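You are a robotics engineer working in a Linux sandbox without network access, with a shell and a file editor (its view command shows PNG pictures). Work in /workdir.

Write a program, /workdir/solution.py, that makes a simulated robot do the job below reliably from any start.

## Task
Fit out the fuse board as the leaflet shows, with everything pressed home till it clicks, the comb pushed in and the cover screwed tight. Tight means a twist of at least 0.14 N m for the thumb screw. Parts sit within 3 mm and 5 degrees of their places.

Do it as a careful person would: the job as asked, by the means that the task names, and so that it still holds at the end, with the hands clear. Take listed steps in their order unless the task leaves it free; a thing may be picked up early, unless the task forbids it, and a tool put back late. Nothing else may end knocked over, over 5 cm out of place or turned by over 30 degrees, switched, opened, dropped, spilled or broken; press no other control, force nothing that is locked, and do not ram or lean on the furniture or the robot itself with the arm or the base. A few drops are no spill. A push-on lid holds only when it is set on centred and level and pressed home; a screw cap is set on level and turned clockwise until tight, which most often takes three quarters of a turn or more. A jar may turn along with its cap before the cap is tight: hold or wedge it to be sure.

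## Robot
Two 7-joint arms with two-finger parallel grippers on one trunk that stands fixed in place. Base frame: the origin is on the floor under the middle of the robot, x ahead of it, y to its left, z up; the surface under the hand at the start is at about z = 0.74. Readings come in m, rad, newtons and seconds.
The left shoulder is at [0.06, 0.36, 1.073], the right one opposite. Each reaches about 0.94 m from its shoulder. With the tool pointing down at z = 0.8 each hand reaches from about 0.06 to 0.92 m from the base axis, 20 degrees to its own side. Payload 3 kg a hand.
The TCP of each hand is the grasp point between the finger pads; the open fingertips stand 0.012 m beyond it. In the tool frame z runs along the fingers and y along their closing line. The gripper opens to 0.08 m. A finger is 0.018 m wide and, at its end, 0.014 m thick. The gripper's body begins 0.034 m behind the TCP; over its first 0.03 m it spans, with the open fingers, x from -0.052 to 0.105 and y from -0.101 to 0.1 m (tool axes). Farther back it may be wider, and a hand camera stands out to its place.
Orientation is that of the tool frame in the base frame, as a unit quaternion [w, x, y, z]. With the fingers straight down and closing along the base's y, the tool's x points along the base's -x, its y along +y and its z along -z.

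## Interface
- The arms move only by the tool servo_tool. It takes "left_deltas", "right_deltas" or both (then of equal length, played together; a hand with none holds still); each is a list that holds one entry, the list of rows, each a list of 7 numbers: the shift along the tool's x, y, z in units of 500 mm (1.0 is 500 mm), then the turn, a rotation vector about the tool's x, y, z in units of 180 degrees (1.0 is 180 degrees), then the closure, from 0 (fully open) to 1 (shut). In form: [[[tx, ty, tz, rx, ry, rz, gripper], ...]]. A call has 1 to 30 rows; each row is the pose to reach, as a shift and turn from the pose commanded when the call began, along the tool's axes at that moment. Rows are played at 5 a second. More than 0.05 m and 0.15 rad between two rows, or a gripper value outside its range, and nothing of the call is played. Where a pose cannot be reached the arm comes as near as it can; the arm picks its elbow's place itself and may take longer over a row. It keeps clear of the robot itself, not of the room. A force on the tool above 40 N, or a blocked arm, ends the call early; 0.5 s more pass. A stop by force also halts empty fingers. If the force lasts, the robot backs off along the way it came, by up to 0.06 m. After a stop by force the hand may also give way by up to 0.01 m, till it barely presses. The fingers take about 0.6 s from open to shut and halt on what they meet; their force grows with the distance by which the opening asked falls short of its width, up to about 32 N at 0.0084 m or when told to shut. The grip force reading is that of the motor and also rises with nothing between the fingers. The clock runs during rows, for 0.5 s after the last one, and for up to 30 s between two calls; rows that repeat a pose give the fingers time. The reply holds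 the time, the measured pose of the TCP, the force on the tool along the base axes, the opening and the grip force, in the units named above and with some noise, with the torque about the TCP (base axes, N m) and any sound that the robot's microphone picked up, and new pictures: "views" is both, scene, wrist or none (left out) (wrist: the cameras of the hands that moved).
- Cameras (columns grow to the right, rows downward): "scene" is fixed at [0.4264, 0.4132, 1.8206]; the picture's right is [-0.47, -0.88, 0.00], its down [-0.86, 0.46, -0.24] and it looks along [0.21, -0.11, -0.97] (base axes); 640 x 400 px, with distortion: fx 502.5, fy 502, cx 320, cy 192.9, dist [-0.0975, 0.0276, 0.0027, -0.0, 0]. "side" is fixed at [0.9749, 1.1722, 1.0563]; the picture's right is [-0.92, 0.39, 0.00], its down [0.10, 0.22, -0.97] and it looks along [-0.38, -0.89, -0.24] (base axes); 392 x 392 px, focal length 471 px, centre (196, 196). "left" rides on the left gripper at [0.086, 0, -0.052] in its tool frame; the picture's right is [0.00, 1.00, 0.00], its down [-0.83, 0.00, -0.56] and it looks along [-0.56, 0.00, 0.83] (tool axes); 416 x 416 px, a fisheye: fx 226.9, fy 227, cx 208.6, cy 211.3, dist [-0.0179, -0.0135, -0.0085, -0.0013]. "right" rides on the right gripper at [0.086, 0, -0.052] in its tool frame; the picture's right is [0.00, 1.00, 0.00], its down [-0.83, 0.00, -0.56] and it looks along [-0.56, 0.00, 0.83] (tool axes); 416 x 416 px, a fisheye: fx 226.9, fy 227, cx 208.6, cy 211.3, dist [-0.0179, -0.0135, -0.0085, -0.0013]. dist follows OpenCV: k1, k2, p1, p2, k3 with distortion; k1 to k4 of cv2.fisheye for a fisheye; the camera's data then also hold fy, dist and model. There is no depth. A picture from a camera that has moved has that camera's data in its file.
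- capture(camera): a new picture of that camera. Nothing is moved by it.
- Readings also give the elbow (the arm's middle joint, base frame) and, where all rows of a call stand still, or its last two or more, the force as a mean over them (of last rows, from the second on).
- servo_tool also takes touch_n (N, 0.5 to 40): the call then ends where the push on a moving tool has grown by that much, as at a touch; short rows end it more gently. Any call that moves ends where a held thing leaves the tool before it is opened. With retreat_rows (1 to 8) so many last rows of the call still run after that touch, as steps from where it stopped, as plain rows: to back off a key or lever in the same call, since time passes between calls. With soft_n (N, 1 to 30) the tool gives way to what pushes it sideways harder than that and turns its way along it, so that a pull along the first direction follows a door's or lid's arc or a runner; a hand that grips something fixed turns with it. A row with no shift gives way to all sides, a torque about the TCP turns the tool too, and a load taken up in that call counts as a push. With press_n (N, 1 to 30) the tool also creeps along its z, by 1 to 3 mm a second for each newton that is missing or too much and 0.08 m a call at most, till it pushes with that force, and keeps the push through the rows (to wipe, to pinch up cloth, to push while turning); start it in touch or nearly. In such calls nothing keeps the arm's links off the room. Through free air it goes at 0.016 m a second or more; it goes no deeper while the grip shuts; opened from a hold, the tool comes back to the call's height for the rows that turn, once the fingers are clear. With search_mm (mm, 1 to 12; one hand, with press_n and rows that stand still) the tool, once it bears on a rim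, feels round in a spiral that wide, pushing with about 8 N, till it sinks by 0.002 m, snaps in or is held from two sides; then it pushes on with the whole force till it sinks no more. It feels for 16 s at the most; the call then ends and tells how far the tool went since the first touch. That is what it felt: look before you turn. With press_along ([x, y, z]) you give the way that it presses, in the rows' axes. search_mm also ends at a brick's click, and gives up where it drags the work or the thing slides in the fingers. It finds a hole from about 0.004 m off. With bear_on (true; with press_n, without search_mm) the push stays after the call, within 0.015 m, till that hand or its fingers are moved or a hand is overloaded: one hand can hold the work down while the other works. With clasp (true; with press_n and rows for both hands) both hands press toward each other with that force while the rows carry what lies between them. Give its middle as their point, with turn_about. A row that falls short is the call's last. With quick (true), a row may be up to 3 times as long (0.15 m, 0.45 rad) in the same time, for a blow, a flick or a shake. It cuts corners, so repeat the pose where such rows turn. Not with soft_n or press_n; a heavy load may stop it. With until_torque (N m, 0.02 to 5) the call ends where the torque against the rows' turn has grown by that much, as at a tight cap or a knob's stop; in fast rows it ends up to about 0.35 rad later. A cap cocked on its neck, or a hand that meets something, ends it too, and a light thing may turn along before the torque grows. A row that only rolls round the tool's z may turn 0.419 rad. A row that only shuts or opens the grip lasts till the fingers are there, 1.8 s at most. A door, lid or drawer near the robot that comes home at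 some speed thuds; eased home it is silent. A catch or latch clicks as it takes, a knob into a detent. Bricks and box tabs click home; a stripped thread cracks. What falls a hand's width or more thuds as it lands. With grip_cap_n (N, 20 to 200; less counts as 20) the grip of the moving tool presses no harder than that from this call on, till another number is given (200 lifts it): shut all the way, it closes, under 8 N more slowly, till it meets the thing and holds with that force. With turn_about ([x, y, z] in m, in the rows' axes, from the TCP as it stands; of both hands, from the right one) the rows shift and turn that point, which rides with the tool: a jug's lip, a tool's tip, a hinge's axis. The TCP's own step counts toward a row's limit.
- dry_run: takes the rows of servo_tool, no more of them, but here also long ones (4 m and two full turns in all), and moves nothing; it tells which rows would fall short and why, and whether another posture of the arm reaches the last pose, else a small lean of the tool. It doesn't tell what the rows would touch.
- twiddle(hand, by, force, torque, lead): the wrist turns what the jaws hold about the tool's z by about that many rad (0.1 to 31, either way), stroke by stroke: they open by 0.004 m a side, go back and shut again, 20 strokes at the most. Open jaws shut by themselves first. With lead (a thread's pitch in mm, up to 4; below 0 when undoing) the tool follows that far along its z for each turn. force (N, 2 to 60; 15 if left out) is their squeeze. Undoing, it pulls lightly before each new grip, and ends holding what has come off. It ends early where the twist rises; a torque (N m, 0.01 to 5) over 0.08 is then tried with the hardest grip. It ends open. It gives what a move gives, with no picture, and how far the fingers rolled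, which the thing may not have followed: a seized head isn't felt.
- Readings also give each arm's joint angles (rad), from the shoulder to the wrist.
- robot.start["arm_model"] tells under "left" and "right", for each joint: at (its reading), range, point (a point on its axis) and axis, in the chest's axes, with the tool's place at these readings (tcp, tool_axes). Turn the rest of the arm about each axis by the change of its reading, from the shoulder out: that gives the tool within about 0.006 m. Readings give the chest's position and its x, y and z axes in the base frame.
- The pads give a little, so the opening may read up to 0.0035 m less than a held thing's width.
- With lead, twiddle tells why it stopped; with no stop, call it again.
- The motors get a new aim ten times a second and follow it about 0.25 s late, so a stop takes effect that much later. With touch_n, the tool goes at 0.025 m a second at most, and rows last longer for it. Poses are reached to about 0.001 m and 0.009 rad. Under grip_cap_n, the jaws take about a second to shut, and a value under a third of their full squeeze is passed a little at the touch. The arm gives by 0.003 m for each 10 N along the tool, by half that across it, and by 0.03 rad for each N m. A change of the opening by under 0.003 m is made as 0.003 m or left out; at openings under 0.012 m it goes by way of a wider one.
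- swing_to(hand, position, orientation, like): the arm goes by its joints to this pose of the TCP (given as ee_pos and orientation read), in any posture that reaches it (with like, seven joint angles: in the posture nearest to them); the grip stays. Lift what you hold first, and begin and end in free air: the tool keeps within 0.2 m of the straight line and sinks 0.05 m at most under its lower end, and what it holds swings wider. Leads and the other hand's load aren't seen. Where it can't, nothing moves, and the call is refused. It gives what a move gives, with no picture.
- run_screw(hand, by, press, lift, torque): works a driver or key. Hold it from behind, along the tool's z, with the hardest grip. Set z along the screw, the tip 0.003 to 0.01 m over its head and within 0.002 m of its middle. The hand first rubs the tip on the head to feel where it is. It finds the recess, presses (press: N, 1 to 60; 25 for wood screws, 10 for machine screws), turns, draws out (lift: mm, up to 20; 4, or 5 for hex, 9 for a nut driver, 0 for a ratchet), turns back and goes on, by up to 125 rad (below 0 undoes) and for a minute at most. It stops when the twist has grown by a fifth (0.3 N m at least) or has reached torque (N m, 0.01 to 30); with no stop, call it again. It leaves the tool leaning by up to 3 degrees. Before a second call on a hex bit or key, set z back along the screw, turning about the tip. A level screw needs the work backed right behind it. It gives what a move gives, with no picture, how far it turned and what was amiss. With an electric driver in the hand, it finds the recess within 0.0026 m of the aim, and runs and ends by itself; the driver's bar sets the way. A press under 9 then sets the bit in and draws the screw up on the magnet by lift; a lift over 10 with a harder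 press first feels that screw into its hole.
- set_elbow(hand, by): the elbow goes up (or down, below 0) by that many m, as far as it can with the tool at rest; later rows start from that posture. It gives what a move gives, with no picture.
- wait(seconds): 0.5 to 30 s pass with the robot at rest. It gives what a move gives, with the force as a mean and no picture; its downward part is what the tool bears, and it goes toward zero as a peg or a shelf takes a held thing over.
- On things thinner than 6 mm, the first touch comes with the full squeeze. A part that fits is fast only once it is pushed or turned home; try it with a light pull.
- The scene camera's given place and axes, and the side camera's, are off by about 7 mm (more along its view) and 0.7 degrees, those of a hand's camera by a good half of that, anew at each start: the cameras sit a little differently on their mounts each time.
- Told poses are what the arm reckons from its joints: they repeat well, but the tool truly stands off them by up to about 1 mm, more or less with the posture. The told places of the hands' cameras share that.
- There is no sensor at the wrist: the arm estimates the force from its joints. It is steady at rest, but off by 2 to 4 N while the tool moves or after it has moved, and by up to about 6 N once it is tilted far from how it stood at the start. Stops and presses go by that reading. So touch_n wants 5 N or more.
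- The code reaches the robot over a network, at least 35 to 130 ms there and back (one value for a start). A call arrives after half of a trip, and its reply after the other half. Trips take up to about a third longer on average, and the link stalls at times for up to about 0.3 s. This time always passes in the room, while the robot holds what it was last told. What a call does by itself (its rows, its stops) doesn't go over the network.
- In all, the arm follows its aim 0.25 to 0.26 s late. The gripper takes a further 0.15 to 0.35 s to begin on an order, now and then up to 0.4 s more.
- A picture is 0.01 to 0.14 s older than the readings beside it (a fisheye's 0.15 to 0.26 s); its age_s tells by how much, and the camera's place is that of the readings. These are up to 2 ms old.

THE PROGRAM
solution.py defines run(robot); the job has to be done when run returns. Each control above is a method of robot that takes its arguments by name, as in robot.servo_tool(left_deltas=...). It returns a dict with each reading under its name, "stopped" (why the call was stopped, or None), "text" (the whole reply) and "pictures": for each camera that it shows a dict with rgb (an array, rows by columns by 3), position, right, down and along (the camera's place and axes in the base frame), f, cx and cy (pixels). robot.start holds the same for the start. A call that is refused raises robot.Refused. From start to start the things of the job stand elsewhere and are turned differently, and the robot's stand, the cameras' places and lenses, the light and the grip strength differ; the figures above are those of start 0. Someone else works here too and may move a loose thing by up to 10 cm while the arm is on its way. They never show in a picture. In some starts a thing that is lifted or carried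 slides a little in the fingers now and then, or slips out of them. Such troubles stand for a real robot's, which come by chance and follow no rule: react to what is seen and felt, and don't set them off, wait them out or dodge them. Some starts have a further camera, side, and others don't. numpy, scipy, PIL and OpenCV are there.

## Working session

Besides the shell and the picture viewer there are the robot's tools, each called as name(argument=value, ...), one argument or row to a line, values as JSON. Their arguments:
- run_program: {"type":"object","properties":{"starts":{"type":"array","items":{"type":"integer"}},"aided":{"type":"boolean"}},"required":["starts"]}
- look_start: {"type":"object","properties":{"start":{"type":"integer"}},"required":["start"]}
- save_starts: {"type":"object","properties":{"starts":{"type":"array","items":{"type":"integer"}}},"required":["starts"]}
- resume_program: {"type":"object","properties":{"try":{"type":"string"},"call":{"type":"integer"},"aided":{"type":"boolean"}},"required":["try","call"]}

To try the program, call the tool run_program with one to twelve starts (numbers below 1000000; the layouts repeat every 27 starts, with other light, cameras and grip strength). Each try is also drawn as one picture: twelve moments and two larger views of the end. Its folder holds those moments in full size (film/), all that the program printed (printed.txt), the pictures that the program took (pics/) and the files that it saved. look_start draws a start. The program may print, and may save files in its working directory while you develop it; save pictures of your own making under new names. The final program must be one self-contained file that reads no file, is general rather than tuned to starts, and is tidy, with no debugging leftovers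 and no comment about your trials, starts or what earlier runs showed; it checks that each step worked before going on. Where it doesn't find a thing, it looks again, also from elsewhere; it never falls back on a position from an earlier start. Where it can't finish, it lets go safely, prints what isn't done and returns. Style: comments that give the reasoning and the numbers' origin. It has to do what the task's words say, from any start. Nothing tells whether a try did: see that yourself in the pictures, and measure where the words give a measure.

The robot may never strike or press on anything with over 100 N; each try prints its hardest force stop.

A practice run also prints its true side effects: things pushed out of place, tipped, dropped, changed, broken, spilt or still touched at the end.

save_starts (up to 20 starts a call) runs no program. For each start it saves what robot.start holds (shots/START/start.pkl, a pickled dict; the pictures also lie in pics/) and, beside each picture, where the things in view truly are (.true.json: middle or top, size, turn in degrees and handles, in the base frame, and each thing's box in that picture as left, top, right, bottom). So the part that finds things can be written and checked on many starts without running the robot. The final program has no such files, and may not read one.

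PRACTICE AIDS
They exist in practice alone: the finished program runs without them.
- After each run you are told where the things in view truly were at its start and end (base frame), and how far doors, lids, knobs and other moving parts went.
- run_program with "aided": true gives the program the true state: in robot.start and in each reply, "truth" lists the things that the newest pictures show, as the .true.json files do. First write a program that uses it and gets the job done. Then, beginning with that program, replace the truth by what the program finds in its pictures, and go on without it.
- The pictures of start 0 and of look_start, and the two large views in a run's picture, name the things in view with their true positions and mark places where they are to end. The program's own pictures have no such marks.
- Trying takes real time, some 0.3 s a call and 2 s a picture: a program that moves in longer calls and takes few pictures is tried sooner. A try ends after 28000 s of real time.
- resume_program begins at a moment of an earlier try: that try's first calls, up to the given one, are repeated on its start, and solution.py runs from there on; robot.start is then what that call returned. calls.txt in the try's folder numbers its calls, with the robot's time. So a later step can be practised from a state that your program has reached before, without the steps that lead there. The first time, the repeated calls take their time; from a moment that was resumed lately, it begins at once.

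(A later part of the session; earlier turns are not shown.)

```bash
cd /workdir; cat src/80_job.py
```

```text
# --------------------------------------------------------------------------------------
# The job. Each step starts from what is known now, so a setback only costs a few more steps.
# --------------------------------------------------------------------------------------

STEPS = 60  # for one part, before the job is given up; three are enough when all goes well
PUSH = 30  # N; the task says that push fits take up to about 25
TORQUE = 0.2  # N m; tight is 0.14, and the arm's estimate is good to about 0.04
THREAD_PITCH = 0.7  # mm
ROOMY = 60 * MM  # with that much turning room, the leaflet is no longer what is in the way of a grip
EMPTY = 1.5 * MM  # an opening under that holds nothing: the thinnest thing is a pin of 2.6 mm


class Job(Scene):
    def __init__(self, robot):
        super().__init__(robot)
        self.stalls = 0  # how often the part has not gone in since it was last gripped
        self.loans = 0  # how often it has been handed over since it was last picked up

    def work(self):
        for _ in range(2):
            if self.bench is None:
                self.attempt(self.survey)
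        for part in self.parts if self.bench else []:
            for _ in range(STEPS):
                if not part.home:
                    self.attempt(self.step, part)
            if not part.home:
                return
            note("HOME", part.name, save=self)

    def attempt(self, step, *arguments):
        """Notes what the hands still hold, brings them apart and above the things, and takes a step."""
        try:
            if self.held and self.arm.opening < EMPTY:
                self.held.pose = self.arm.pose @ self.in_hand
                self.held.lose("has slipped out")
                self.held = None
            if self.lent and self.helper.opening < EMPTY:
                self.lent.pose = self.helper.pose @ self.in_helper
                self.lent.lose("has slipped out")
                self.lent = None
            if self.held and self.arm.clicked:
                self.let_go(self.arm.pose @ self.in_hand)
            self.part_hands()
            self.rise()
            step(*arguments)
        except (Setback, self.robot.Refused) as setback:
            print(f"Setback: {setback}")

    def step(self, part):
        if self.lent:
            self.take_back(self.lent)
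        elif self.box.pose is None:
            self.find_again(self.box)
        elif self.held:
            self.deliver(self.held is part and self.stalls < 2)
        elif part.pose is None:
            self.find_again(part)
        elif lost := [p for p in self.missing() if p.guess is not None]:
            # Where it lies, it could be in the way. If it does not show now, its turn will come.
            self.review(lost[0].middle())
            lost[0].guess = None
        elif isinstance(part, Screw) and self.turning_room(self.box.pose) < 8 * MM:
            self.slide_box(18 * MM)
        elif part.is_in_place() and self.stalls < 2:
            self.finish(part)
        else:
            self.fetch(part)

    def stand_clear(self):
        """Sets down what the hands may still hold, and takes them well away from the work."""
        for _ in range(4):
            if self.lent:
                self.attempt(self.put_away, self.lent)
            elif self.held:
                self.attempt(self.deliver, False)
        self.attempt(self.rise, OVER_LEAFLET)

    # Fetching

    def is_in_box(self, part):
        return (abs(apply(inverse(self.box.pose), part.middle())[:2]) < self.box.shape.high[:2]).all()

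    def fetch(self, part):
        """Picks up the part or, where another one is in the way, that one."""
        others = [p for p in self.known(part) if p.loose]
        strays = [p for p in others if self.is_in_box(p)]
        if strays:
            mover = strays[0]
            hold = plan(self, mover, anywhere(self, mover))
        else:
            alike = [p for p in others if p.kind == part.kind and not self.is_in_box(part)]
            mover, hold = part, self.easiest([part] + alike)
        self.reserved = []
        self.take(mover, hold)

    def take(self, mover, hold):
        """Picks up a part with this Hold or, if others are in the way of it, the outermost of those."""
        for _ in range(3):
            if hold.blocker:
                hand = hand_shape(round(hold.opening / MM))
                self.reserved += [(hand, T @ hold.grasp) for T in (mover.pose @ hold.roll, hold.target)]
                mover = hold.blocker
                hold = plan(self, mover, anywhere(self, mover))
        if hold.grasp is None:
            # The hand goes down by touch, so at a pinch the fingertips may come to rest on something.
            hold = plan(self, mover, anywhere(self, mover), graze=2.5 * MM)
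        note("plan", mover.name, hold=hold.width and (round(float(hold.cost), 1), mm(hold.grasp), round(hold.opening * 1e3), round(apart(hold.roll, np.eye(4))[1] / DEG), hold.blocker and hold.blocker.name))
        if hold.grasp is None or hold.blocker or len(mover.tried) > 2:
            return self.free(mover)
        if isinstance(mover, Cover):
            self.look_at_box()  # the cover will hide it
        tool = mover.pose @ hold.roll @ hold.grasp
        try:
            self.pick(mover, hold)
        except Setback:
            mover.tried.append(tool)
            raise

    def easiest(self, alike):
        """Of parts that are alike, the first one swaps with the easiest. Returns its Hold."""
        part, holds = alike[0], []
        for other in alike:
            hold = plan(self, other, seats(part))
            if hold.cost > REGRIP:
                # For a handover, it is enough if the part can be lifted as it lies.
                lifted = [(HANDOVER, other.pose)] if other.lendable else []
                hold = plan(self, other, seats(part) + stopovers(self, other, other.rests) + lifted)
            holds.append(hold)
        hold, other = min(zip(holds, alike), key=lambda pair: pair[0].cost)
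        part.pose, other.pose, part.tried, other.tried = other.pose, part.pose, other.tried, part.tried
        return hold._replace(blocker=other) if hold.blocker is part else hold

    def pick(self, part, hold):
        arm, views, planned, grasp = self.arm, [], part.pose, hold.roll @ hold.grasp
        arm.set_opening(hold.opening)
        self.travel(self.above(part.pose @ grasp))
        for height in (25 * MM, 0):
            views.append(self.look())
            self.measure(part, views)
            if np.linalg.norm(apply(planned, part.shape.middle) - part.middle()) > 6 * MM:
                return  # too far off for the room that was planned with
            if self.descend(shift(z=height) @ part.pose @ grasp) > 2.5 * MM:
                raise part.lose("is not as free as it seemed")
        if not arm.seize(hold.width):
            raise part.lose("did not come between the fingers")
        self.held, self.in_hand, part.tried = part, inverse(hold.grasp), []
        self.stalls = self.loans = part.drags = 0

    def free(self, part):
        """Makes room round a part that cannot be gripped: it is wiped out of its corner with the
        fingertips or, if that gains too little near the leaflet, the box is drawn away from there."""
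        tool, step, room = plan_drag(self, part)
        note("drag", part.name, tool=None if tool is None else mm(tool), step=None if tool is None else step * 1e3, room=room * 1e3)
        near = apply(inverse(self.leaflet.pose), part.middle())[1] > -0.13
        if near and (room < 2 * MM or part.drags > 2) and self.turning_room(self.box.pose) < ROOMY:
            return self.slide_box(self.turning_room(self.box.pose) + 40 * MM)
        part.drags += 1
        if tool is None:
            raise part.lose("is out of the hand's reach where it seems to be")
        arm = self.arm
        arm.set_opening(0)
        try:
            self.travel(self.above(tool))
            if self.descend(shift(z=-6 * MM) @ tool, 6) < 12 * MM:
                arm.wipe(step)
                part.pose = shift(*step) @ part.pose
        finally:
            part.lose("has been dragged")
            part.tried = []

    # Turning a part round between the hands

    def part_hands(self):
        """Takes the hand that has no part away from the other one, and the idle right hand to its own side."""
        spare, other = (self.arm, self.helper) if self.lent else (self.helper, self.arm)
        offset = apply(inverse(spare.pose), other.pose[:3, 3])
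        if np.linalg.norm(offset) < 0.13:
            spare.release()
            spare.follow([spare.pose @ shift(z=offset[2]) @ BACK])
        rest = shift(*self.helper.points[0, :2], OVER_LEAFLET) @ shift(0.3, -0.1) @ DOWN
        if not self.lent and apart(spare.pose, rest)[0] > 0.05:
            spare.move(shift(z=OVER_LEAFLET - spare.pose[2, 3]) @ spare.pose)
            spare.move(*spare.route(rest))

    def lend(self, part, loan):
        """Lets the right hand take the held part."""
        helper, grasp = self.helper, inverse(self.in_hand)
        self.loans += 1
        T = meeting(self, grasp, loan.grasp)
        self.travel(T @ grasp)
        self.look()
        helper.set_opening(loan.opening)
        helper.move(*helper.route(T @ loan.grasp @ BACK))
        helper.move(T @ loan.grasp, touch_n=10)
        if not helper.seize(loan.width):
            raise Setback(f"the {part.name} did not come between the right hand's fingers")
        self.lent, self.in_helper, self.held, self.stalls = part, inverse(loan.grasp), None, 0

    def take_back(self, part):
        """Takes the part from the right hand with a grip that fits its place."""
        arm, helper, grasp = self.arm, self.helper, inverse(self.in_helper)
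        hold = beside(part, final_ways(self, part), Hold(0, grasp, opening=helper.opening + MM + 2 * LET_GO))
        note("take back", hold=hold.width and (round(float(hold.cost), 1), mm(hold.grasp), round(hold.opening * 1e3)))
        self.stalls += 1
        if hold.grasp is None or self.stalls > 3:
            return self.put_away(part)
        planned, views = meeting(self, hold.grasp, grasp), []
        arm.set_opening(hold.opening)
        self.travel(planned @ hold.grasp @ BACK)
        helper.move(*helper.route(planned @ grasp))
        things = self.solids() + [(hand_shape(round(helper.opening / MM)), helper.pose)]
        for back in (70 * MM, 28 * MM, 0):
            views.append(self.look())
            merit, T = self.find_held(Search(views, things), part.shape, helper.pose, helper.pose @ self.in_helper, LENT)
            note("lent", merit=merit, moved=mm(inverse(planned @ hold.grasp) @ T @ hold.grasp))
            snap(views, part.shape, T, things)
            if merit < FOUND:
                raise Setback(f"the {part.name} does not show in the right hand")
            self.in_helper = inverse(helper.pose) @ T
            distance, angle = apart(planned @ hold.grasp, T @ hold.grasp)
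            if distance > 5 * MM or angle > 6 * DEG:
                return  # too far off for the room that was planned with
            arm.move(T @ hold.grasp @ shift(z=-back), touch_n=10)
        if not arm.seize(hold.width):
            raise Setback(f"the {part.name} did not come between the fingers")
        self.held, self.in_hand, self.lent, self.stalls = part, inverse(hold.grasp), None, 0

    def put_away(self, part):
        """The right hand, upright, sets down what the left one cannot take back."""
        helper, room = self.helper, Room(self.known())
        part.pose = helper.pose @ self.in_helper
        for _, T in sorted(stopovers(self, part, [(0, DOWN @ self.in_helper)]), key=lambda target: target[0]):
            tool = T @ inverse(self.in_helper)
            if helper.posture(tool) is not None and room.cost(helper.opening + MM + 2 * LET_GO, tool) < BLOCKER:
                self.rise(OVER_LEAFLET)
                self.travel(self.viewpoint(self.arm.points[0] + (0.3, 0.1, 0), OVER_LEAFLET - BENCH, 0))
                helper.move(*helper.route(shift(z=helper.pose[2, 3] - tool[2, 3]) @ tool))
                helper.follow([shift(z=-3 * MM) @ tool], touch_n=6)
                helper.release()
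                part.pose, self.lent, self.stalls = T, None, 0
                raise part.lose("could not be taken back, and has been set down")
        raise NoWay("the right hand has no place to set the part down")

    # Delivering

    def deliver(self, into_box):
        """Takes the held part to its place or, if this grip does not allow that, to where it can get another."""
        part, arm = self.held, self.arm
        part.pose = arm.pose @ self.in_hand
        cost, target = self.best_target(seats(part) if into_box else [])
        fits = cost < np.inf
        if not fits:
            cost, target = self.best_target(stopovers(self, part, part.rests))
        if not fits and cost > HANDOVER and into_box and part.lendable and self.loans < 3:
            loan = plan_loan(self, part, Hold(0, inverse(self.in_hand), opening=arm.opening + MM + 2 * LET_GO))
            note("loan", hold=loan.width and (round(float(loan.cost), 1), mm(loan.grasp), round(loan.opening * 1e3)))
            if loan.grasp is not None:
                return self.lend(part, loan)
        if not fits:
            # As a last resort it is set down just as it hangs under the upright hand.
            target = self.best_target(anywhere(self, part) + stopovers(self, part, [(10, DOWN @ self.in_hand)]))[1]
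        if target is None:
            raise NoWay(f"there is no place to set the {part.name} down")
        try:
            if fits:
                self.insert(part, inverse(self.box.pose) @ target)
            else:
                self.set_down(part, target)
        except NoWay:
            part.tried.append(target @ inverse(self.in_hand))
            self.stalls += 1
            raise

    def best_target(self, targets):
        """The cheapest of several (cost, pose) for the part as it is held, with the hand's cost added."""
        room = Room(self.known(), tight=0.3 * MM)
        best = np.inf, None
        for cost, T in targets:
            tool = T @ inverse(self.in_hand)
            cost += lean_cost(tool[:3, :3]) + 2 * self.held.failures(tool)
            if cost < best[0]:
                crowding = room.cost(self.arm.opening + MM + 2 * LET_GO, tool)
                cost += np.inf if crowding >= BLOCKER else crowding + reach_cost(self, tool)
                if cost < best[0]:
                    best = cost, T
        return best

    def let_go(self, T):
        """Opens the fingers a little. The part is expected to come to rest at this pose."""
        self.held.pose, self.held = T, None
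        self.arm.release()
        self.rise()

    def set_down(self, part, T):
        tool = T @ inverse(self.in_hand)
        self.travel(self.above(tool))
        self.look()
        if self.descend(shift(z=-3 * MM) @ tool, 6) > 8 * MM:
            self.reserved.append((part.shape, T))
            raise Setback(f"something is in the way of the {part.name}")
        T = self.arm.pose @ self.in_hand
        note("set down", part.name, at=mm(T))
        # It tips over onto the face that is nearest to the bench.
        lie = max(part.lies, key=lambda lie: lie[2, :3] @ T[2, :3])
        tilt = Rotation.align_vectors([UP], [T[:3, :3] @ lie[2, :3]])[0].as_matrix()
        self.let_go(on_spot(part.shape, apply(T, part.shape.middle) * (1, 1, 0), pose(turn=tilt) @ T))
        self.stalls = 0
        if np.trace(tilt) < 2.99:
            part.lose("has tipped over")

    def insert(self, part, entry):
        """Lowers the held part to `entry`, a pose in the box's frame, and lets it go there."""
        arm, box = self.arm, self.box

        def foot(T):
            return apply(T, part.shape.corners)[:, 2].min()

        def tool(x, z):
            return box.pose @ shift(x, 0, z) @ entry @ inverse(self.in_hand)

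        def proud():
            return foot(arm.pose @ self.in_hand) - foot(box.pose @ entry)

        fall = foot(box.pose @ entry) - part.place()[2, 3]
        self.travel(self.above(tool(part.aside * MM, 0)))
        views = []
        for x in (part.aside * MM, 0):
            views.append(self.look())
            if not isinstance(part, Cover):
                self.measure(box, views)
            # On the step to the side it may meet its neighbour a little early, which is a good guide.
            if self.descend(tool(x, part.poise * MM - fall)) > 3 * MM:
                raise self.stall(part)
        self.descend(tool(0, 0 if fall > 2 * MM else -4 * MM), 6)
        note("lowered", proud=proud() * 1e3, entry=mm(inverse(part.seat) @ entry), at=mm(inverse(part.place()) @ arm.pose @ self.in_hand))
        if proud() > 2.5 * MM:
            self.look()
            arm.feel_round(2.5)
            note("felt", proud=proud() * 1e3, at=mm(inverse(part.place()) @ arm.pose @ self.in_hand))
            if proud() > 2.5 * MM:
                raise self.stall(part)
            if part.aside and not arm.clicked:
                # Feeling round drags the box along, and takes the part along its row.
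                self.measure(box, [self.look()])
                self.descend(tool(0, 1.5 * MM))
                self.descend(tool(0, -4 * MM), 6)
        twin = max(part.twins, key=lambda twin: np.trace(inverse(part.seat) @ entry @ twin))
        if part.clicks and apart(entry @ twin, part.seat)[1] < DEG:
            arm.press(PUSH)
            note("pressed", clicked=arm.clicked)
        if isinstance(part, Cover):
            # Feeling round drags the box along; it now stands under the cover.
            box.pose = shift(*((arm.pose @ self.in_hand)[:3, 3] - part.place()[:3, 3]) * (1, 1, 0)) @ box.pose
        self.let_go(part.place() @ inverse(twin))

    def stall(self, part):
        """Counts a failure to go in. After the second one, the box is looked at from all sides."""
        self.stalls += 1
        if self.stalls > 1:
            self.box.lose("may not be as it seems")
        return Setback(f"the {part.name} did not go in")

    # Pushing home

    def finish(self, part):
        if isinstance(part, Screw):
            self.tighten(part)
        elif isinstance(part, Comb):
            self.push_comb(part)
        elif isinstance(part, Cover):
            self.check_cover(part)
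        elif not self.arm.clicked:
            self.press_home(part)
        part.join_box()
        self.stalls, self.arm.clicked = 0, False

    def hover(self, tools, opening):
        """Goes above the best of several poses in the box's frame, and returns that one."""
        room = Room([self.leaflet], tight=0.3 * MM)
        costs = [room.cost(opening, self.box.pose @ T) + reach_cost(self, self.box.pose @ T) for T in tools]
        if min(costs) >= BLOCKER:
            raise NoWay("the hand has no room over the box")
        self.arm.set_opening(opening)
        self.travel(self.above(self.box.pose @ tools[np.argmin(costs)]))
        return tools[np.argmin(costs)]

    def confirm(self, part, T):
        """Looks whether the part is at this pose in the box, and measures both."""
        views = [self.look()]
        part.pose = self.box.pose @ T
        self.measure(self.box, views)
        part.pose = self.box.pose @ T
        self.measure(part, views)
        note("confirm", part.name, offset=mm(part.offset()))
        if not part.is_in_place():
            raise part.lose("is not in its place")

    def press_home(self, part):
        """Presses a part down with the fingertips."""
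        arm, box = self.arm, self.box
        height, turn, opening = part.thumb
        T = inverse(box.pose) @ part.pose
        # The fingertips stand 12 mm beyond the TCP.
        tool = self.hover([part.seat @ shift_mm(part.aside / 2, 0, height + 12) @ spin(z=(turn + half) * DEG) @ DOWN
                           for half in (0, 180)], opening * MM)
        self.confirm(part, T)
        self.descend(shift(z=-5 * MM) @ box.pose @ tool, 6)
        note("touch", tool=mm(inverse(box.pose @ tool) @ arm.pose))
        if arm.pose[2, 3] > (box.pose @ tool)[2, 3] - 3 * MM:
            arm.press(PUSH)
        proud = arm.pose[2, 3] - (box.pose @ tool)[2, 3]
        note("fingertips", proud=proud * 1e3)
        self.rise()
        # A part that has clicked unheard lies 1.5 mm lower than one that has not.
        if not arm.clicked and not -2 * MM < proud < (0.5 if part.clicks else 1.5) * MM:
            self.stalls += 1
            raise part.lose("did not go home")

    def push_comb(self, comb):
        """Slides the comb along the ribs till its pins are in the breakers."""
        box = self.box
        T = inverse(box.pose) @ comb.pose
        # One finger goes down behind the comb and the other outside the wall. The hand leans
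        # back from the toggles; its finger's outer face is then 34 mm ahead of the TCP.
        tool = self.hover([shift_mm(way(7), -111, 35) @ spin(x=10 * DEG) @ spin(z=half) @ DOWN for half in (0, np.pi)],
                          40 * MM)
        self.confirm(comb, T)
        if self.descend(box.pose @ tool) > 3 * MM:
            raise comb.lose("is in the finger's way")
        self.descend(box.pose @ shift_mm(y=29) @ tool)
        note("pushed", at=mm(inverse(box.pose @ tool) @ self.arm.pose))
        self.descend(box.pose @ shift_mm(y=23) @ tool)
        self.rise()
        self.confirm(comb, comb.seat)
        if comb.offset()[1, 3] < -1.5 * MM:
            raise Setback("the comb is not fully in")

    def check_cover(self, cover):
        """With the cover counted as a piece of the box, pictures from both ends have to fit it."""
        box, shape = self.box, self.box.shape
        cover.join_box()
        try:
            self.look_at_box()
        except Setback:
            cover.guess = box.guess @ cover.seat
            raise
        finally:
            box.shape, cover.home = shape, False

    # The screws

    def turning_room(self, T):
        """With the box at this pose: the least room of a hand that turns over a corner of it.

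        The hand's body sweeps a circle of 108 mm, 118 mm above the bench, that has to miss the
        leaflet. Upright it reaches 0.8 m from the shoulder.
        """
        corners = apply(T, np.array([(x, y, 118) for x, y in CORNERS]) * MM)
        circle = np.array([spin(z=k * 10 * DEG)[:3, 0] for k in range(36)]) * 108 * MM
        swept = apply(inverse(self.leaflet.pose), (corners[:, None] + circle).reshape(-1, 3))
        reach = np.linalg.norm(corners[:, :2] - self.arm.points[0, :2], axis=1)
        return min(self.leaflet.shape.distances(swept).min(), 0.8 - reach.max())

    def slide_box(self, room):
        """Draws the box the shortest way to where it has this much turning room, or first clears that way."""
        arm, box = self.arm, self.box
        riders = [p for p in self.known() if p.loose and self.is_in_box(p)]
        others = [t for t in self.known(box, *riders)]

        def is_clear(step, relief):
            places = box.pose[:3, 3] + np.linspace(0.5, 1, 4)[:, None] * step[:3, 3]
            return relief.headroom(box.shape, box.pose[:3, :3], places).min() > -MM

        fixed = Relief([(t.shape, t.pose) for t in others if not t.loose or t.shape.radius > 0.1], 3 * MM)
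        steps = sorted((shift_mm(x, y) for x, y in itertools.product(range(-150, 151, 5), repeat=2)),
                       key=lambda T: np.linalg.norm(T[:2, 3]))
        step = next((T for T in steps if self.turning_room(T @ box.pose) > room and is_clear(T, fixed)
                     and self.bench.margin(apply(T @ box.pose, box.shape.corners[:8])).min() > 0), None)
        note("slide", step=None if step is None else mm(step), room=self.turning_room(box.pose) * 1e3)
        if step is None:
            raise Setback("there is no room to move the box")
        self.reserved = [(box.shape, step @ box.pose)]
        for other in others:
            if other.loose and not is_clear(step, Relief([(other.shape, other.pose)], 3 * MM)):
                if (hold := plan(self, other, anywhere(self, other))).grasp is not None:
                    return self.take(other, hold)
        # It is held by the noses of the breakers in the middle or, till they are in, by its front wall.
        filled = any(p.home for p in self.parts if isinstance(p, Breaker) and p.seat[0, 3] > 0)
        place, opening = (shift_mm(z=78.5), 56 * MM) if filled else (shift_mm(75, -93.5, 38), 16 * MM)
        tool = self.hover([place @ spin(z=half) @ DOWN for half in (0, np.pi)], opening)
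        self.measure(box, [self.look()])
        if self.descend(box.pose @ tool) > 2 * MM:
            raise box.lose("is not as free as it seemed")
        arm.grip(0)
        start = arm.pose
        try:
            self.descend(step @ start, 20)
        finally:
            box.pose = arm.pose @ inverse(start) @ box.pose
            box.pose = shift(*box.pose[:2, 3], BENCH) @ spin(z=heading(box.pose))
            for part in riders:
                part.pose = arm.pose @ inverse(start) @ part.pose
            arm.grip(opening)
        self.rise()
        self.look_at_box()

    def tighten(self, screw):
        arm, box = self.arm, self.box
        T = inverse(box.pose) @ screw.pose
        # The pads take the knob's upper 8 mm and end 6 mm above the cover.
        tool = self.hover([screw.seat @ shift_mm(z=35) @ spin(z=turn * DEG) @ DOWN for turn in range(0, 360, 45)], 28 * MM)
        self.confirm(screw, T)
        if self.descend(box.pose @ shift(z=screw.offset()[2, 3] / 2) @ tool) > 2 * MM:
            raise screw.lose("is in the fingers' way")
        # A stop counts when the next call, too, stops before it has made a whole stroke.
        stops, turned = 0, 0
        for _ in range(8):
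            rolled, tight = arm.twiddle(25, TORQUE, THREAD_PITCH)
            stops, turned = stops + 1 if tight and (not stops or rolled < 2) else int(tight), turned + rolled
            if stops == 2:
                break
        self.rise()
        if stops < 2:
            raise screw.lose("turns without getting tight")
        # After fewer than its six turns it may have jammed: then the picture has to show it low.
        if turned < 5 * 2 * np.pi:
            self.confirm(screw, screw.seat)


def run(robot):
    job = Job(robot)
    job.work()
    job.stand_clear()
    left = [part.name for part in job.parts if not part.home]
    print("Not done: " + ", ".join(left) if left else "The fuse board is fitted out.")
```

```bash
cd /workdir; cat src/60_arm.py src/65_kit.py
```

```text
# --------------------------------------------------------------------------------------
# The arms.
# --------------------------------------------------------------------------------------

DOWN = spin(y=np.pi)  # the tool with its fingers straight down and its camera toward -x
LET_GO = 2.5 * MM  # each finger's way when it lets go


class Setback(Exception):
    """A step did not go as planned. The job looks again and carries on from what it sees."""


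class NoWay(Setback):
    """A pose cannot be reached, and the arm has not moved."""


class Arm:
    def __init__(self, robot, side):
        self.robot, self.side = robot, side
        model = robot.start["arm_model"][side]
        chest = pose(robot.start["chest position"], np.transpose(robot.start["chest axes"]))
        self.points = apply(chest, model["point"])
        self.axes = unit(np.array(model["axis"]) @ chest[:3, :3].T)
        self.zero = np.array(model["at"])
        self.limits = np.transpose(model["range"])
        self.zero_pose = chest @ pose(model["tcp"], np.transpose(model["tool_axes"]))
        self.closure = 0.0
        self.clicked = False  # a part has snapped in, and has not popped out again
        self.read(robot.start)

    def read(self, reply):
        def reading(name):
            return np.array(reply[f"{self.side}_{name}"])

        self.pose = pose(reading("ee_pos"), Rotation.from_quat(np.roll(reading("orientation"), -1)).as_matrix())
        self.joints, self.opening, self.force = reading("joint angles"), float(reading("opening")), reading("force")
        for sound in re.findall("snap|pop", " ".join(re.findall("heard:.*", reply["text"]))):
            self.clicked = sound == "snap"
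        return reply["stopped"]

    def forward(self, joints):
        """The tool's pose, and a point and the direction of each joint's axis."""
        T, points, axes = np.eye(4), [], []
        turns = Rotation.from_rotvec(self.axes * (joints - self.zero)[:, None]).as_matrix()
        for point, axis, turn in zip(self.points, self.axes, turns):
            points.append(apply(T, point))
            axes.append(T[:3, :3] @ axis)
            T = T @ pose(point - turn @ point, turn)
        return T @ self.zero_pose, np.array(points), np.array(axes)

    def posture(self, goal):
        """Joint angles for this pose with the elbow up, or None if a joint nears its limit."""
        reach = goal[:2, 3] - self.points[0, :2]
        bearing = np.arctan2(reach[1], reach[0])
        sense = self.axes[0, 2]
        upright = Rotation.align_vectors([-UP], [goal[:3, 2]])[0].as_matrix() @ goal[:3, :3]
        joints = np.array([sense * bearing, 0.3, 0, 2.0, 0, 0.85, sense * (bearing - heading(pose(turn=upright) @ DOWN))])
        for _ in range(25):
            T, points, axes = self.forward(joints)
            error = np.r_[goal[:3, 3] - T[:3, 3], 0.3 * turn_of(goal @ inverse(T))]
            if abs(error).max() < 0.3 * MM:
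                middle = self.limits[:, 6].mean()
                joints[6] = middle + wrap(joints[6] - middle)
                inside = (joints > self.limits[0] + 0.08) & (joints < self.limits[1] - 0.08)
                # Below 0.55 rad the elbow is nearly stretched, and the arm loses its reach.
                return joints if inside.all() and joints[3] > 0.55 else None
            rates = np.c_[np.cross(axes, T[:3, 3] - points), 0.3 * axes].T * (1, 1, 0.3, 1, 1, 1, 1)
            step = rates.T @ np.linalg.solve(rates @ rates.T + 1e-4 * np.eye(6), error) * (1, 1, 0.3, 1, 1, 1, 1)
            joints = joints + step / max(1, abs(step).max() / 0.4)
        return None

    def play(self, poses, **options):
        """Sends poses as rows, and returns why they stopped early, if they did.

        The rows count from the measured pose, which takes out any sag.
        """
        steps = [inverse(self.pose) @ T for T in poses]
        rows = [[*(D[:3, 3] / 0.5).tolist(), *(turn_of(D) / np.pi).tolist(), self.closure] for D in steps]
        stopped = self.read(self.robot.servo_tool(**{f"{self.side}_deltas": [rows]}, **options))
        if stopped and "left the tool" in stopped:
            self.grip(0)  # gives the fingers the time to show that they are empty
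            raise Setback("the part has slipped out of the fingers")
        return stopped

    def follow(self, poses, stride=0.04, **options):
        """Goes through the poses in straight lines, `stride` a row. Returns why it stopped early."""
        rows, last = [], self.pose
        for T in poses:
            turn = turn_of(T @ inverse(last))
            count = int(max(np.linalg.norm(T[:3, 3] - last[:3, 3]) / stride, np.linalg.norm(turn) / 0.13)) + 1
            for share in np.arange(1, count + 1) / count:
                rows.append(pose(last[:3, 3] + share * (T[:3, 3] - last[:3, 3]), (spin(*turn * share) @ last)[:3, :3]))
            last = T
        # The last pose is repeated so that the arm is at rest for readings and pictures. Calls
        # are kept to 20 rows: a row's turn, at most 0.13 rad each, cannot pass half a circle.
        rows.append(last)
        for first in range(0, len(rows), 20):
            stopped = self.play(rows[first:first + 20], **options)
            if stopped:
                return stopped
        return None

    def move(self, *poses, stride=0.04, **options):
        """A move through free air, which has to arrive."""
        stopped = self.follow(poses, stride, **options)
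        distance, angle = apart(self.pose, poses[-1])
        if stopped or distance > 6 * MM or angle > 4 * DEG:
            raise Setback(stopped or f"the {self.side} arm fell short")

    def set_opening(self, opening):
        """The fingers go to this opening during the next move."""
        self.closure = float(np.clip(1 - opening / 0.08, 0, 1))

    def grip(self, opening):
        self.set_opening(opening)
        self.play([self.pose] * 2)

    def seize(self, width):
        """Shuts the fingers. If they do not meet a thing of that width, they open again."""
        opening, self.clicked = self.opening, False
        self.grip(0)
        note("gripped", self.side, opening=self.opening * 1e3, width=width * 1e3, force=self.force)
        # The pads give by about a millimetre.
        if abs(self.opening + MM - width) > 3 * MM:
            self.grip(opening)
        return self.closure == 1

    def release(self):
        """Opens shut fingers just far enough to come free."""
        if self.closure == 1:
            self.grip(self.opening + MM + 2 * LET_GO)

    def press(self, force):
        """Pushes down that hard, and gives way sideways so that the work is not dragged along."""
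        self.play([self.pose] * 8, press_n=force, press_along=(-self.pose[2, :3]).tolist(), soft_n=2)
        self.ease()

    def feel_round(self, width):
        """Feels for the opening that a part bears beside, in a spiral of that many millimetres."""
        self.play([self.pose] * 2, press_n=8, press_along=(-self.pose[2, :3]).tolist(), search_mm=width)
        self.ease()

    def wipe(self, step):
        """Makes a slow, level step while bearing on something with 6 N."""
        self.play([shift(*share * step) @ self.pose for share in np.linspace(-0.3, 1, 24).clip(0)],
                  press_n=6, press_along=(-self.pose[2, :3]).tolist())

    def ease(self):
        """Takes back most of a push, so that the hand does not lunge. The arm gives 0.3 mm a newton."""
        self.play([shift(z=0.3 * MM * max(self.force[2] - 4, 0)) @ self.pose] * 2)

    def twiddle(self, by, torque, pitch):
        """Turns a knob. Returns how far, and whether it came to a stop at that torque."""
        reply = self.robot.twiddle(hand=self.side, by=by, torque=torque, lead=pitch)
        stopped = self.read(reply)
        self.set_opening(self.opening)
        return reply["fingers rolled"], "rose to the torque" in (stopped or "")

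    def route(self, goal):
        """Poses on the straight line to the goal, turned the way that the joints can follow."""
        joints = self.posture(goal)
        if joints is None:
            raise NoWay("a pose is out of reach")
        count = int(max(apart(self.pose, goal)[0] / 0.039, abs(joints - self.joints).max() / 0.11)) + 1
        return [pose(self.pose[:3, 3] + share * (goal[:3, 3] - self.pose[:3, 3]),
                     self.forward(self.joints + share * (joints - self.joints))[0][:3, :3])
                for share in np.arange(1, count) / count] + [goal]


# --------------------------------------------------------------------------------------
# The parts: where they go, and where they can be held.
# --------------------------------------------------------------------------------------

# Points all over a finger's pad, in the tool frame.
PAD = np.array([(x, 0, z) for x in np.linspace(-7.5, 7.5, 6) for z in np.linspace(-6.5, 10.5, 9)]) * MM
HALF_TURNS = [spin(), spin(z=np.pi), spin(y=np.pi), spin(x=np.pi)]


def shift_mm(x=0.0, y=0.0, z=0.0):
    return shift(x * MM, y * MM, z * MM)


def tipped(angle, edge):
    """Tips a part toward the box's front by this many degrees, about its foot's edge at this y."""
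    return shift_mm(y=edge) @ spin(x=angle * DEG) @ shift_mm(y=-edge)


class Faces:
    """Two opposite faces of a part, across an axis: those of a block, given in millimetres."""

    def __init__(self, axis, *extents, turn=0.0, cost=0.0):
        self.low, self.high = np.transpose(extents) * MM
        self.frame, self.cost = spin(z=turn), cost
        self.closing = self.frame[:3, axis]
        self.width = self.high[axis] - self.low[axis]
        middle, half = (self.low + self.high) / 2, (self.high - self.low) / 2
        # Places for the TCP: dense near the borders, where the depth of the grip is decided.
        outward = [np.r_[0, h / 3, h * 0.6, h + np.array([-8, -5, -2, 1, 3.5, 6.5, 8.5]) * MM].clip(0) for h in half]
        offsets = [np.unique(np.round(np.r_[-d, d] / (0.5 * MM))) * 0.5 * MM for d in outward]
        offsets[axis] = [0]
        self.points = apply(self.frame, middle + np.array(list(itertools.product(*offsets))))

    def axes(self, ahead, side, lean):
        """The axes of a tool that closes on the faces and is leant from the direction nearest to `ahead`."""
        along, closing = unit(ahead - (ahead @ self.closing) * self.closing), side * self.closing
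        return np.c_[np.cross(closing, along), closing, along] @ spin(y=lean)[:3, :3]

    def costs(self, axes, shape):
        """For a tool with these axes at each of the places: low if much of its pad is on the faces,
        and if its fingers stay clear of what stands out beyond them, like a flange."""
        pad = (self.points[:, None] + PAD @ axes.T) @ self.frame[:3, :3]
        contact = ((pad > self.low) & (pad < self.high)).all(2).mean(1)
        beyond = abs((shape.points - self.points[0]) @ self.closing) - self.width / 2
        points = (shape.points[(beyond > 0.7 * MM) & (beyond < 30 * MM)] - self.points[:, None]) @ axes
        clearance = np.maximum(abs(points[..., 0]) - 9 * MM, points[..., 2] - 12 * MM).min(1, initial=1)
        costs = 3 * (1 - np.sqrt(contact)) + 4 * (contact < 0.15) + np.maximum(0, 3 * MM - clearance) / (2 * MM)
        return np.where((contact > 0.1) & (clearance > 0.8 * MM), costs, np.inf)


class Thing:
    loose = False  # whether it may be taken out of the way
    lies = FACES[:1]  # the ways in which it can lie on a flat top

    def __init__(self, name, shape):
        self.name, self.shape = name, shape
        self.pose = None  # in the base frame; None while it is not known
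        self.guess = None  # while it is lost: the pose at which to look for it first
        self.not_at = []  # places where it was looked for in vain

    def middle(self):
        return apply(self.guess if self.pose is None else self.pose, self.shape.middle)

    def lose(self, why):
        """Forgets the pose, and gives the Setback to raise."""
        self.guess, self.pose, self.not_at = self.pose, None, []
        return Setback(f"the {self.name} {why}")


class Part(Thing):
    """A thing to be fitted. `seat` is its place in the box; lengths here are in millimetres."""

    loose = True
    lies = FACES
    turns = HALF_TURNS[:1]  # about its middle, that leave it the same
    keyed = True  # whether its turn about the vertical matters
    clicks = True
    resting = 0, 0, 1.5  # from its seat, where it stays when it is put in but not yet pushed home
    leeway = 2.5, 2.5, 2.5  # around the way from there to the seat
    entries = [(0, spin())]  # cost and pose, counted from there, where it may be let go
    poise = 5  # that high above, it is still clear of all that it could catch on
    aside = 0  # it comes down that far to the right, clear of its neighbour
    rests = [(0, spin())]  # cost and turn of each way to set it down from which it can be fitted
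    lendable = True  # whether there is room on it for both hands

    def __init__(self, name, kind, shape, box, seat, faces):
        super().__init__(name, shape)
        self.kind, self.box, self.seat, self.faces = kind, box, shift_mm(*seat), faces
        middle = shift(z=shape.middle[2])
        self.twins = [middle @ turn @ inverse(middle) for turn in self.turns]
        self.home = False
        self.drags = 0  # since it was last gripped
        self.tried = []  # tool poses at which it could not be gripped or put down

    def place(self):
        """Where it rests in the box, in the base frame."""
        return self.box.pose @ self.seat @ shift_mm(*self.resting)

    def offset(self):
        """The part's pose in the frame of its seat, for the twin that fits best."""
        T = inverse(self.box.pose @ self.seat) @ self.pose
        return max((T @ twin for twin in self.twins), key=np.trace)

    def is_in_place(self):
        offset, half = self.offset(), np.array(self.resting) / 2
        straight = np.linalg.norm(turn_of(offset)[:3 if self.keyed else 2]) < 5 * DEG
        return straight and (abs(offset[:3, 3] / MM - half) < abs(half) + self.leeway).all()

    def failures(self, tool):
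        """How often things went wrong with the tool at about this pose."""
        return sum(distance < self.shape.radius + 0.01 and angle < 15 * DEG
                   for distance, angle in (apart(T, tool) for T in self.tried))

    def join_box(self):
        """The part is home: from now on it is a piece of the box, and helps to measure it."""
        box = self.box
        box.shape = Shape(box.shape.solids + [shifted(s, self.seat[:3, 3]) for s in self.shape.solids], 4)
        self.home, self.pose, self.guess = True, None, None


# `thumb` is how the fingertips press a part: the height, the tool's turn, and the opening.

class Bar(Part):
    turns = HALF_TURNS[:2]
    thumb = 22.5, 90, 36
    # Upright, the hand's body often meets the leaflet. A bar that is let go tipped by less
    # than 28 degrees falls back onto its foot.
    entries = [(angle / 7, tipped(angle, -6)) for angle in (0, 6, 11, 16, 20)]

    def __init__(self, name, colour, box, x):
        faces = [Faces(1, span(0, 85), span(0, 12), (0, 15)), Faces(2, span(0, 80), span(0, 8.2), (0, 22.5))]
        super().__init__(name, name, bar_shape(colour), box, (x, 66, 4), faces)


class Plate(Part):
    turns = HALF_TURNS
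    clicks = False
    resting, leeway = (0, 0, 0), (2.5, 2.5, 12)
    thumb = 25.5, 90, 16
    poise = 28
    # Held by its ends, it goes in until the fingertips are just above the wall.
    entries = [(height / 20, shift_mm(z=height)) for height in (0.5, 8, 11, 14)]

    def __init__(self, name, box, x):
        faces = [Faces(axis, span(0, 64), span(0, 11), (0, 25.5)) for axis in range(3)]
        super().__init__(name, "plate", plate_shape(), box, (x, 93.5, 8.5), faces)


class Breaker(Part):
    thumb = 49.3, 0, 51
    poise, aside = 7.5, 3

    def __init__(self, name, colour, box, first, ways=1):
        xs = span(0, ways * PITCH - 0.35)
        faces = [Faces(1, xs, span(0, 44.85), (49.3, 67.4)), Faces(0, xs, span(0, 82), (5.5, 49.3), cost=1),
                 Faces(0, xs, span(0, 44.85), (30, 67.4), cost=1)]
        faces += [Faces(2, xs, span(side * 31.7, 18.6), (0, 49.3), cost=1) for side in SIDES]
        seat = way(first + (ways - 1) / 2), 0, 5.8
        super().__init__(name, (colour, ways), breaker_shape(colour, ways), box, seat, faces)


class Comb(Part):
    turns = HALF_TURNS[::2]
    lies = FACES + [spin(x=-35 * DEG), spin(x=-145 * DEG)]  # the last two: on the tips of its pins
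    clicks = False
    # It is laid on the ribs where a finger still fits between its spine and the breakers.
    resting = 0, -22.5, 0
    entries = [(angle / 10, shift_mm(z=0.3) @ tipped(angle, -10.1)) for angle in (5, 10, 15)]

    def __init__(self, box):
        faces = [Faces(axis, span(0, 123.5), (-10.1, -2.4), (0, 16)) for axis in (1, 2)]
        super().__init__("comb", "comb", comb_shape(), box, (way(7), -38.6, 25.4), faces)


class Cover(Part):
    lies = FACES[:1]
    clicks = lendable = False
    resting, poise = (0, 0, 0), 33

    def __init__(self, box):
        faces = [Faces(0, span(side * 118.85, 11.7), span(0, 42), (31, 47)) for side in SIDES]
        super().__init__("cover", "cover", cover_shape(), box, (0, 0, 33.5), faces)


class Plug(Part):
    turns = HALF_TURNS[:2]
    thumb = 17, 0, 10
    resting, poise, aside = (0, 0, 1), 7, 3

    def __init__(self, name, box, number):
        xs = span(0, 17.1)
        faces = [Faces(1, xs, span(0, 44.5), (7, 17)), Faces(1, xs, span(0, 51.6), (0, 17), cost=1),
                 Faces(0, xs, span(0, 44.5), (0, 17), cost=0.5), Faces(2, xs, span(0, 44.5), (0, 17))]
        super().__init__(name, "plug", plug_shape(), box, (way(number), 0, 59.5), faces)


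class Screw(Part):
    turns = [spin(z=k * np.pi / 3) for k in range(6)]
    lies = FACES[:2] + [spin(x=69 * DEG)]  # the last one: on its tip and the knob's rim
    keyed = clicks = lendable = False
    resting, poise = (0, 0, 4.2), 14  # on the start of its thread, which is six turns of 0.7 mm long
    # Let go at up to 45 degrees from there, it falls onto its side.
    rests = [(abs(angle - 69) / 25, spin(x=angle * DEG) @ turn) for turn in turns for angle in (45, 69, 112)]

    def __init__(self, name, box, corner):
        faces = [Faces(0, span(0, 19.6), span(0, 14), (20, 31.2), turn=k * np.pi / 6) for k in range(6)]
        super().__init__(name, "screw", screw_shape(), box, (*corner, 49.4), faces)


def leaflet_order(box):
    """The parts in the order of the leaflet's ten steps."""
    singles = enumerate(("yellow", "blue", "grey", "grey", "red", "green"), 5)
    return [Bar("neutral bar", "blue", box, -52), Bar("earth bar", "green", box, 52),
            Plate("left entry plate", box, -50), Plate("right entry plate", box, 50),
            Breaker("main switch", "red", box, 1, 2), Breaker("residual current switch", "blue", box, 3, 2),
            *(Breaker(f"{colour} breaker {number}", colour, box, number) for number, colour in singles),
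            Comb(box), Cover(box),
            *(Plug(f"blanking plug {number}", box, number) for number in (11, 12)),
            *(Screw(f"thumb screw {number}", box, corner) for number, corner in enumerate(CORNERS, 1))]
```

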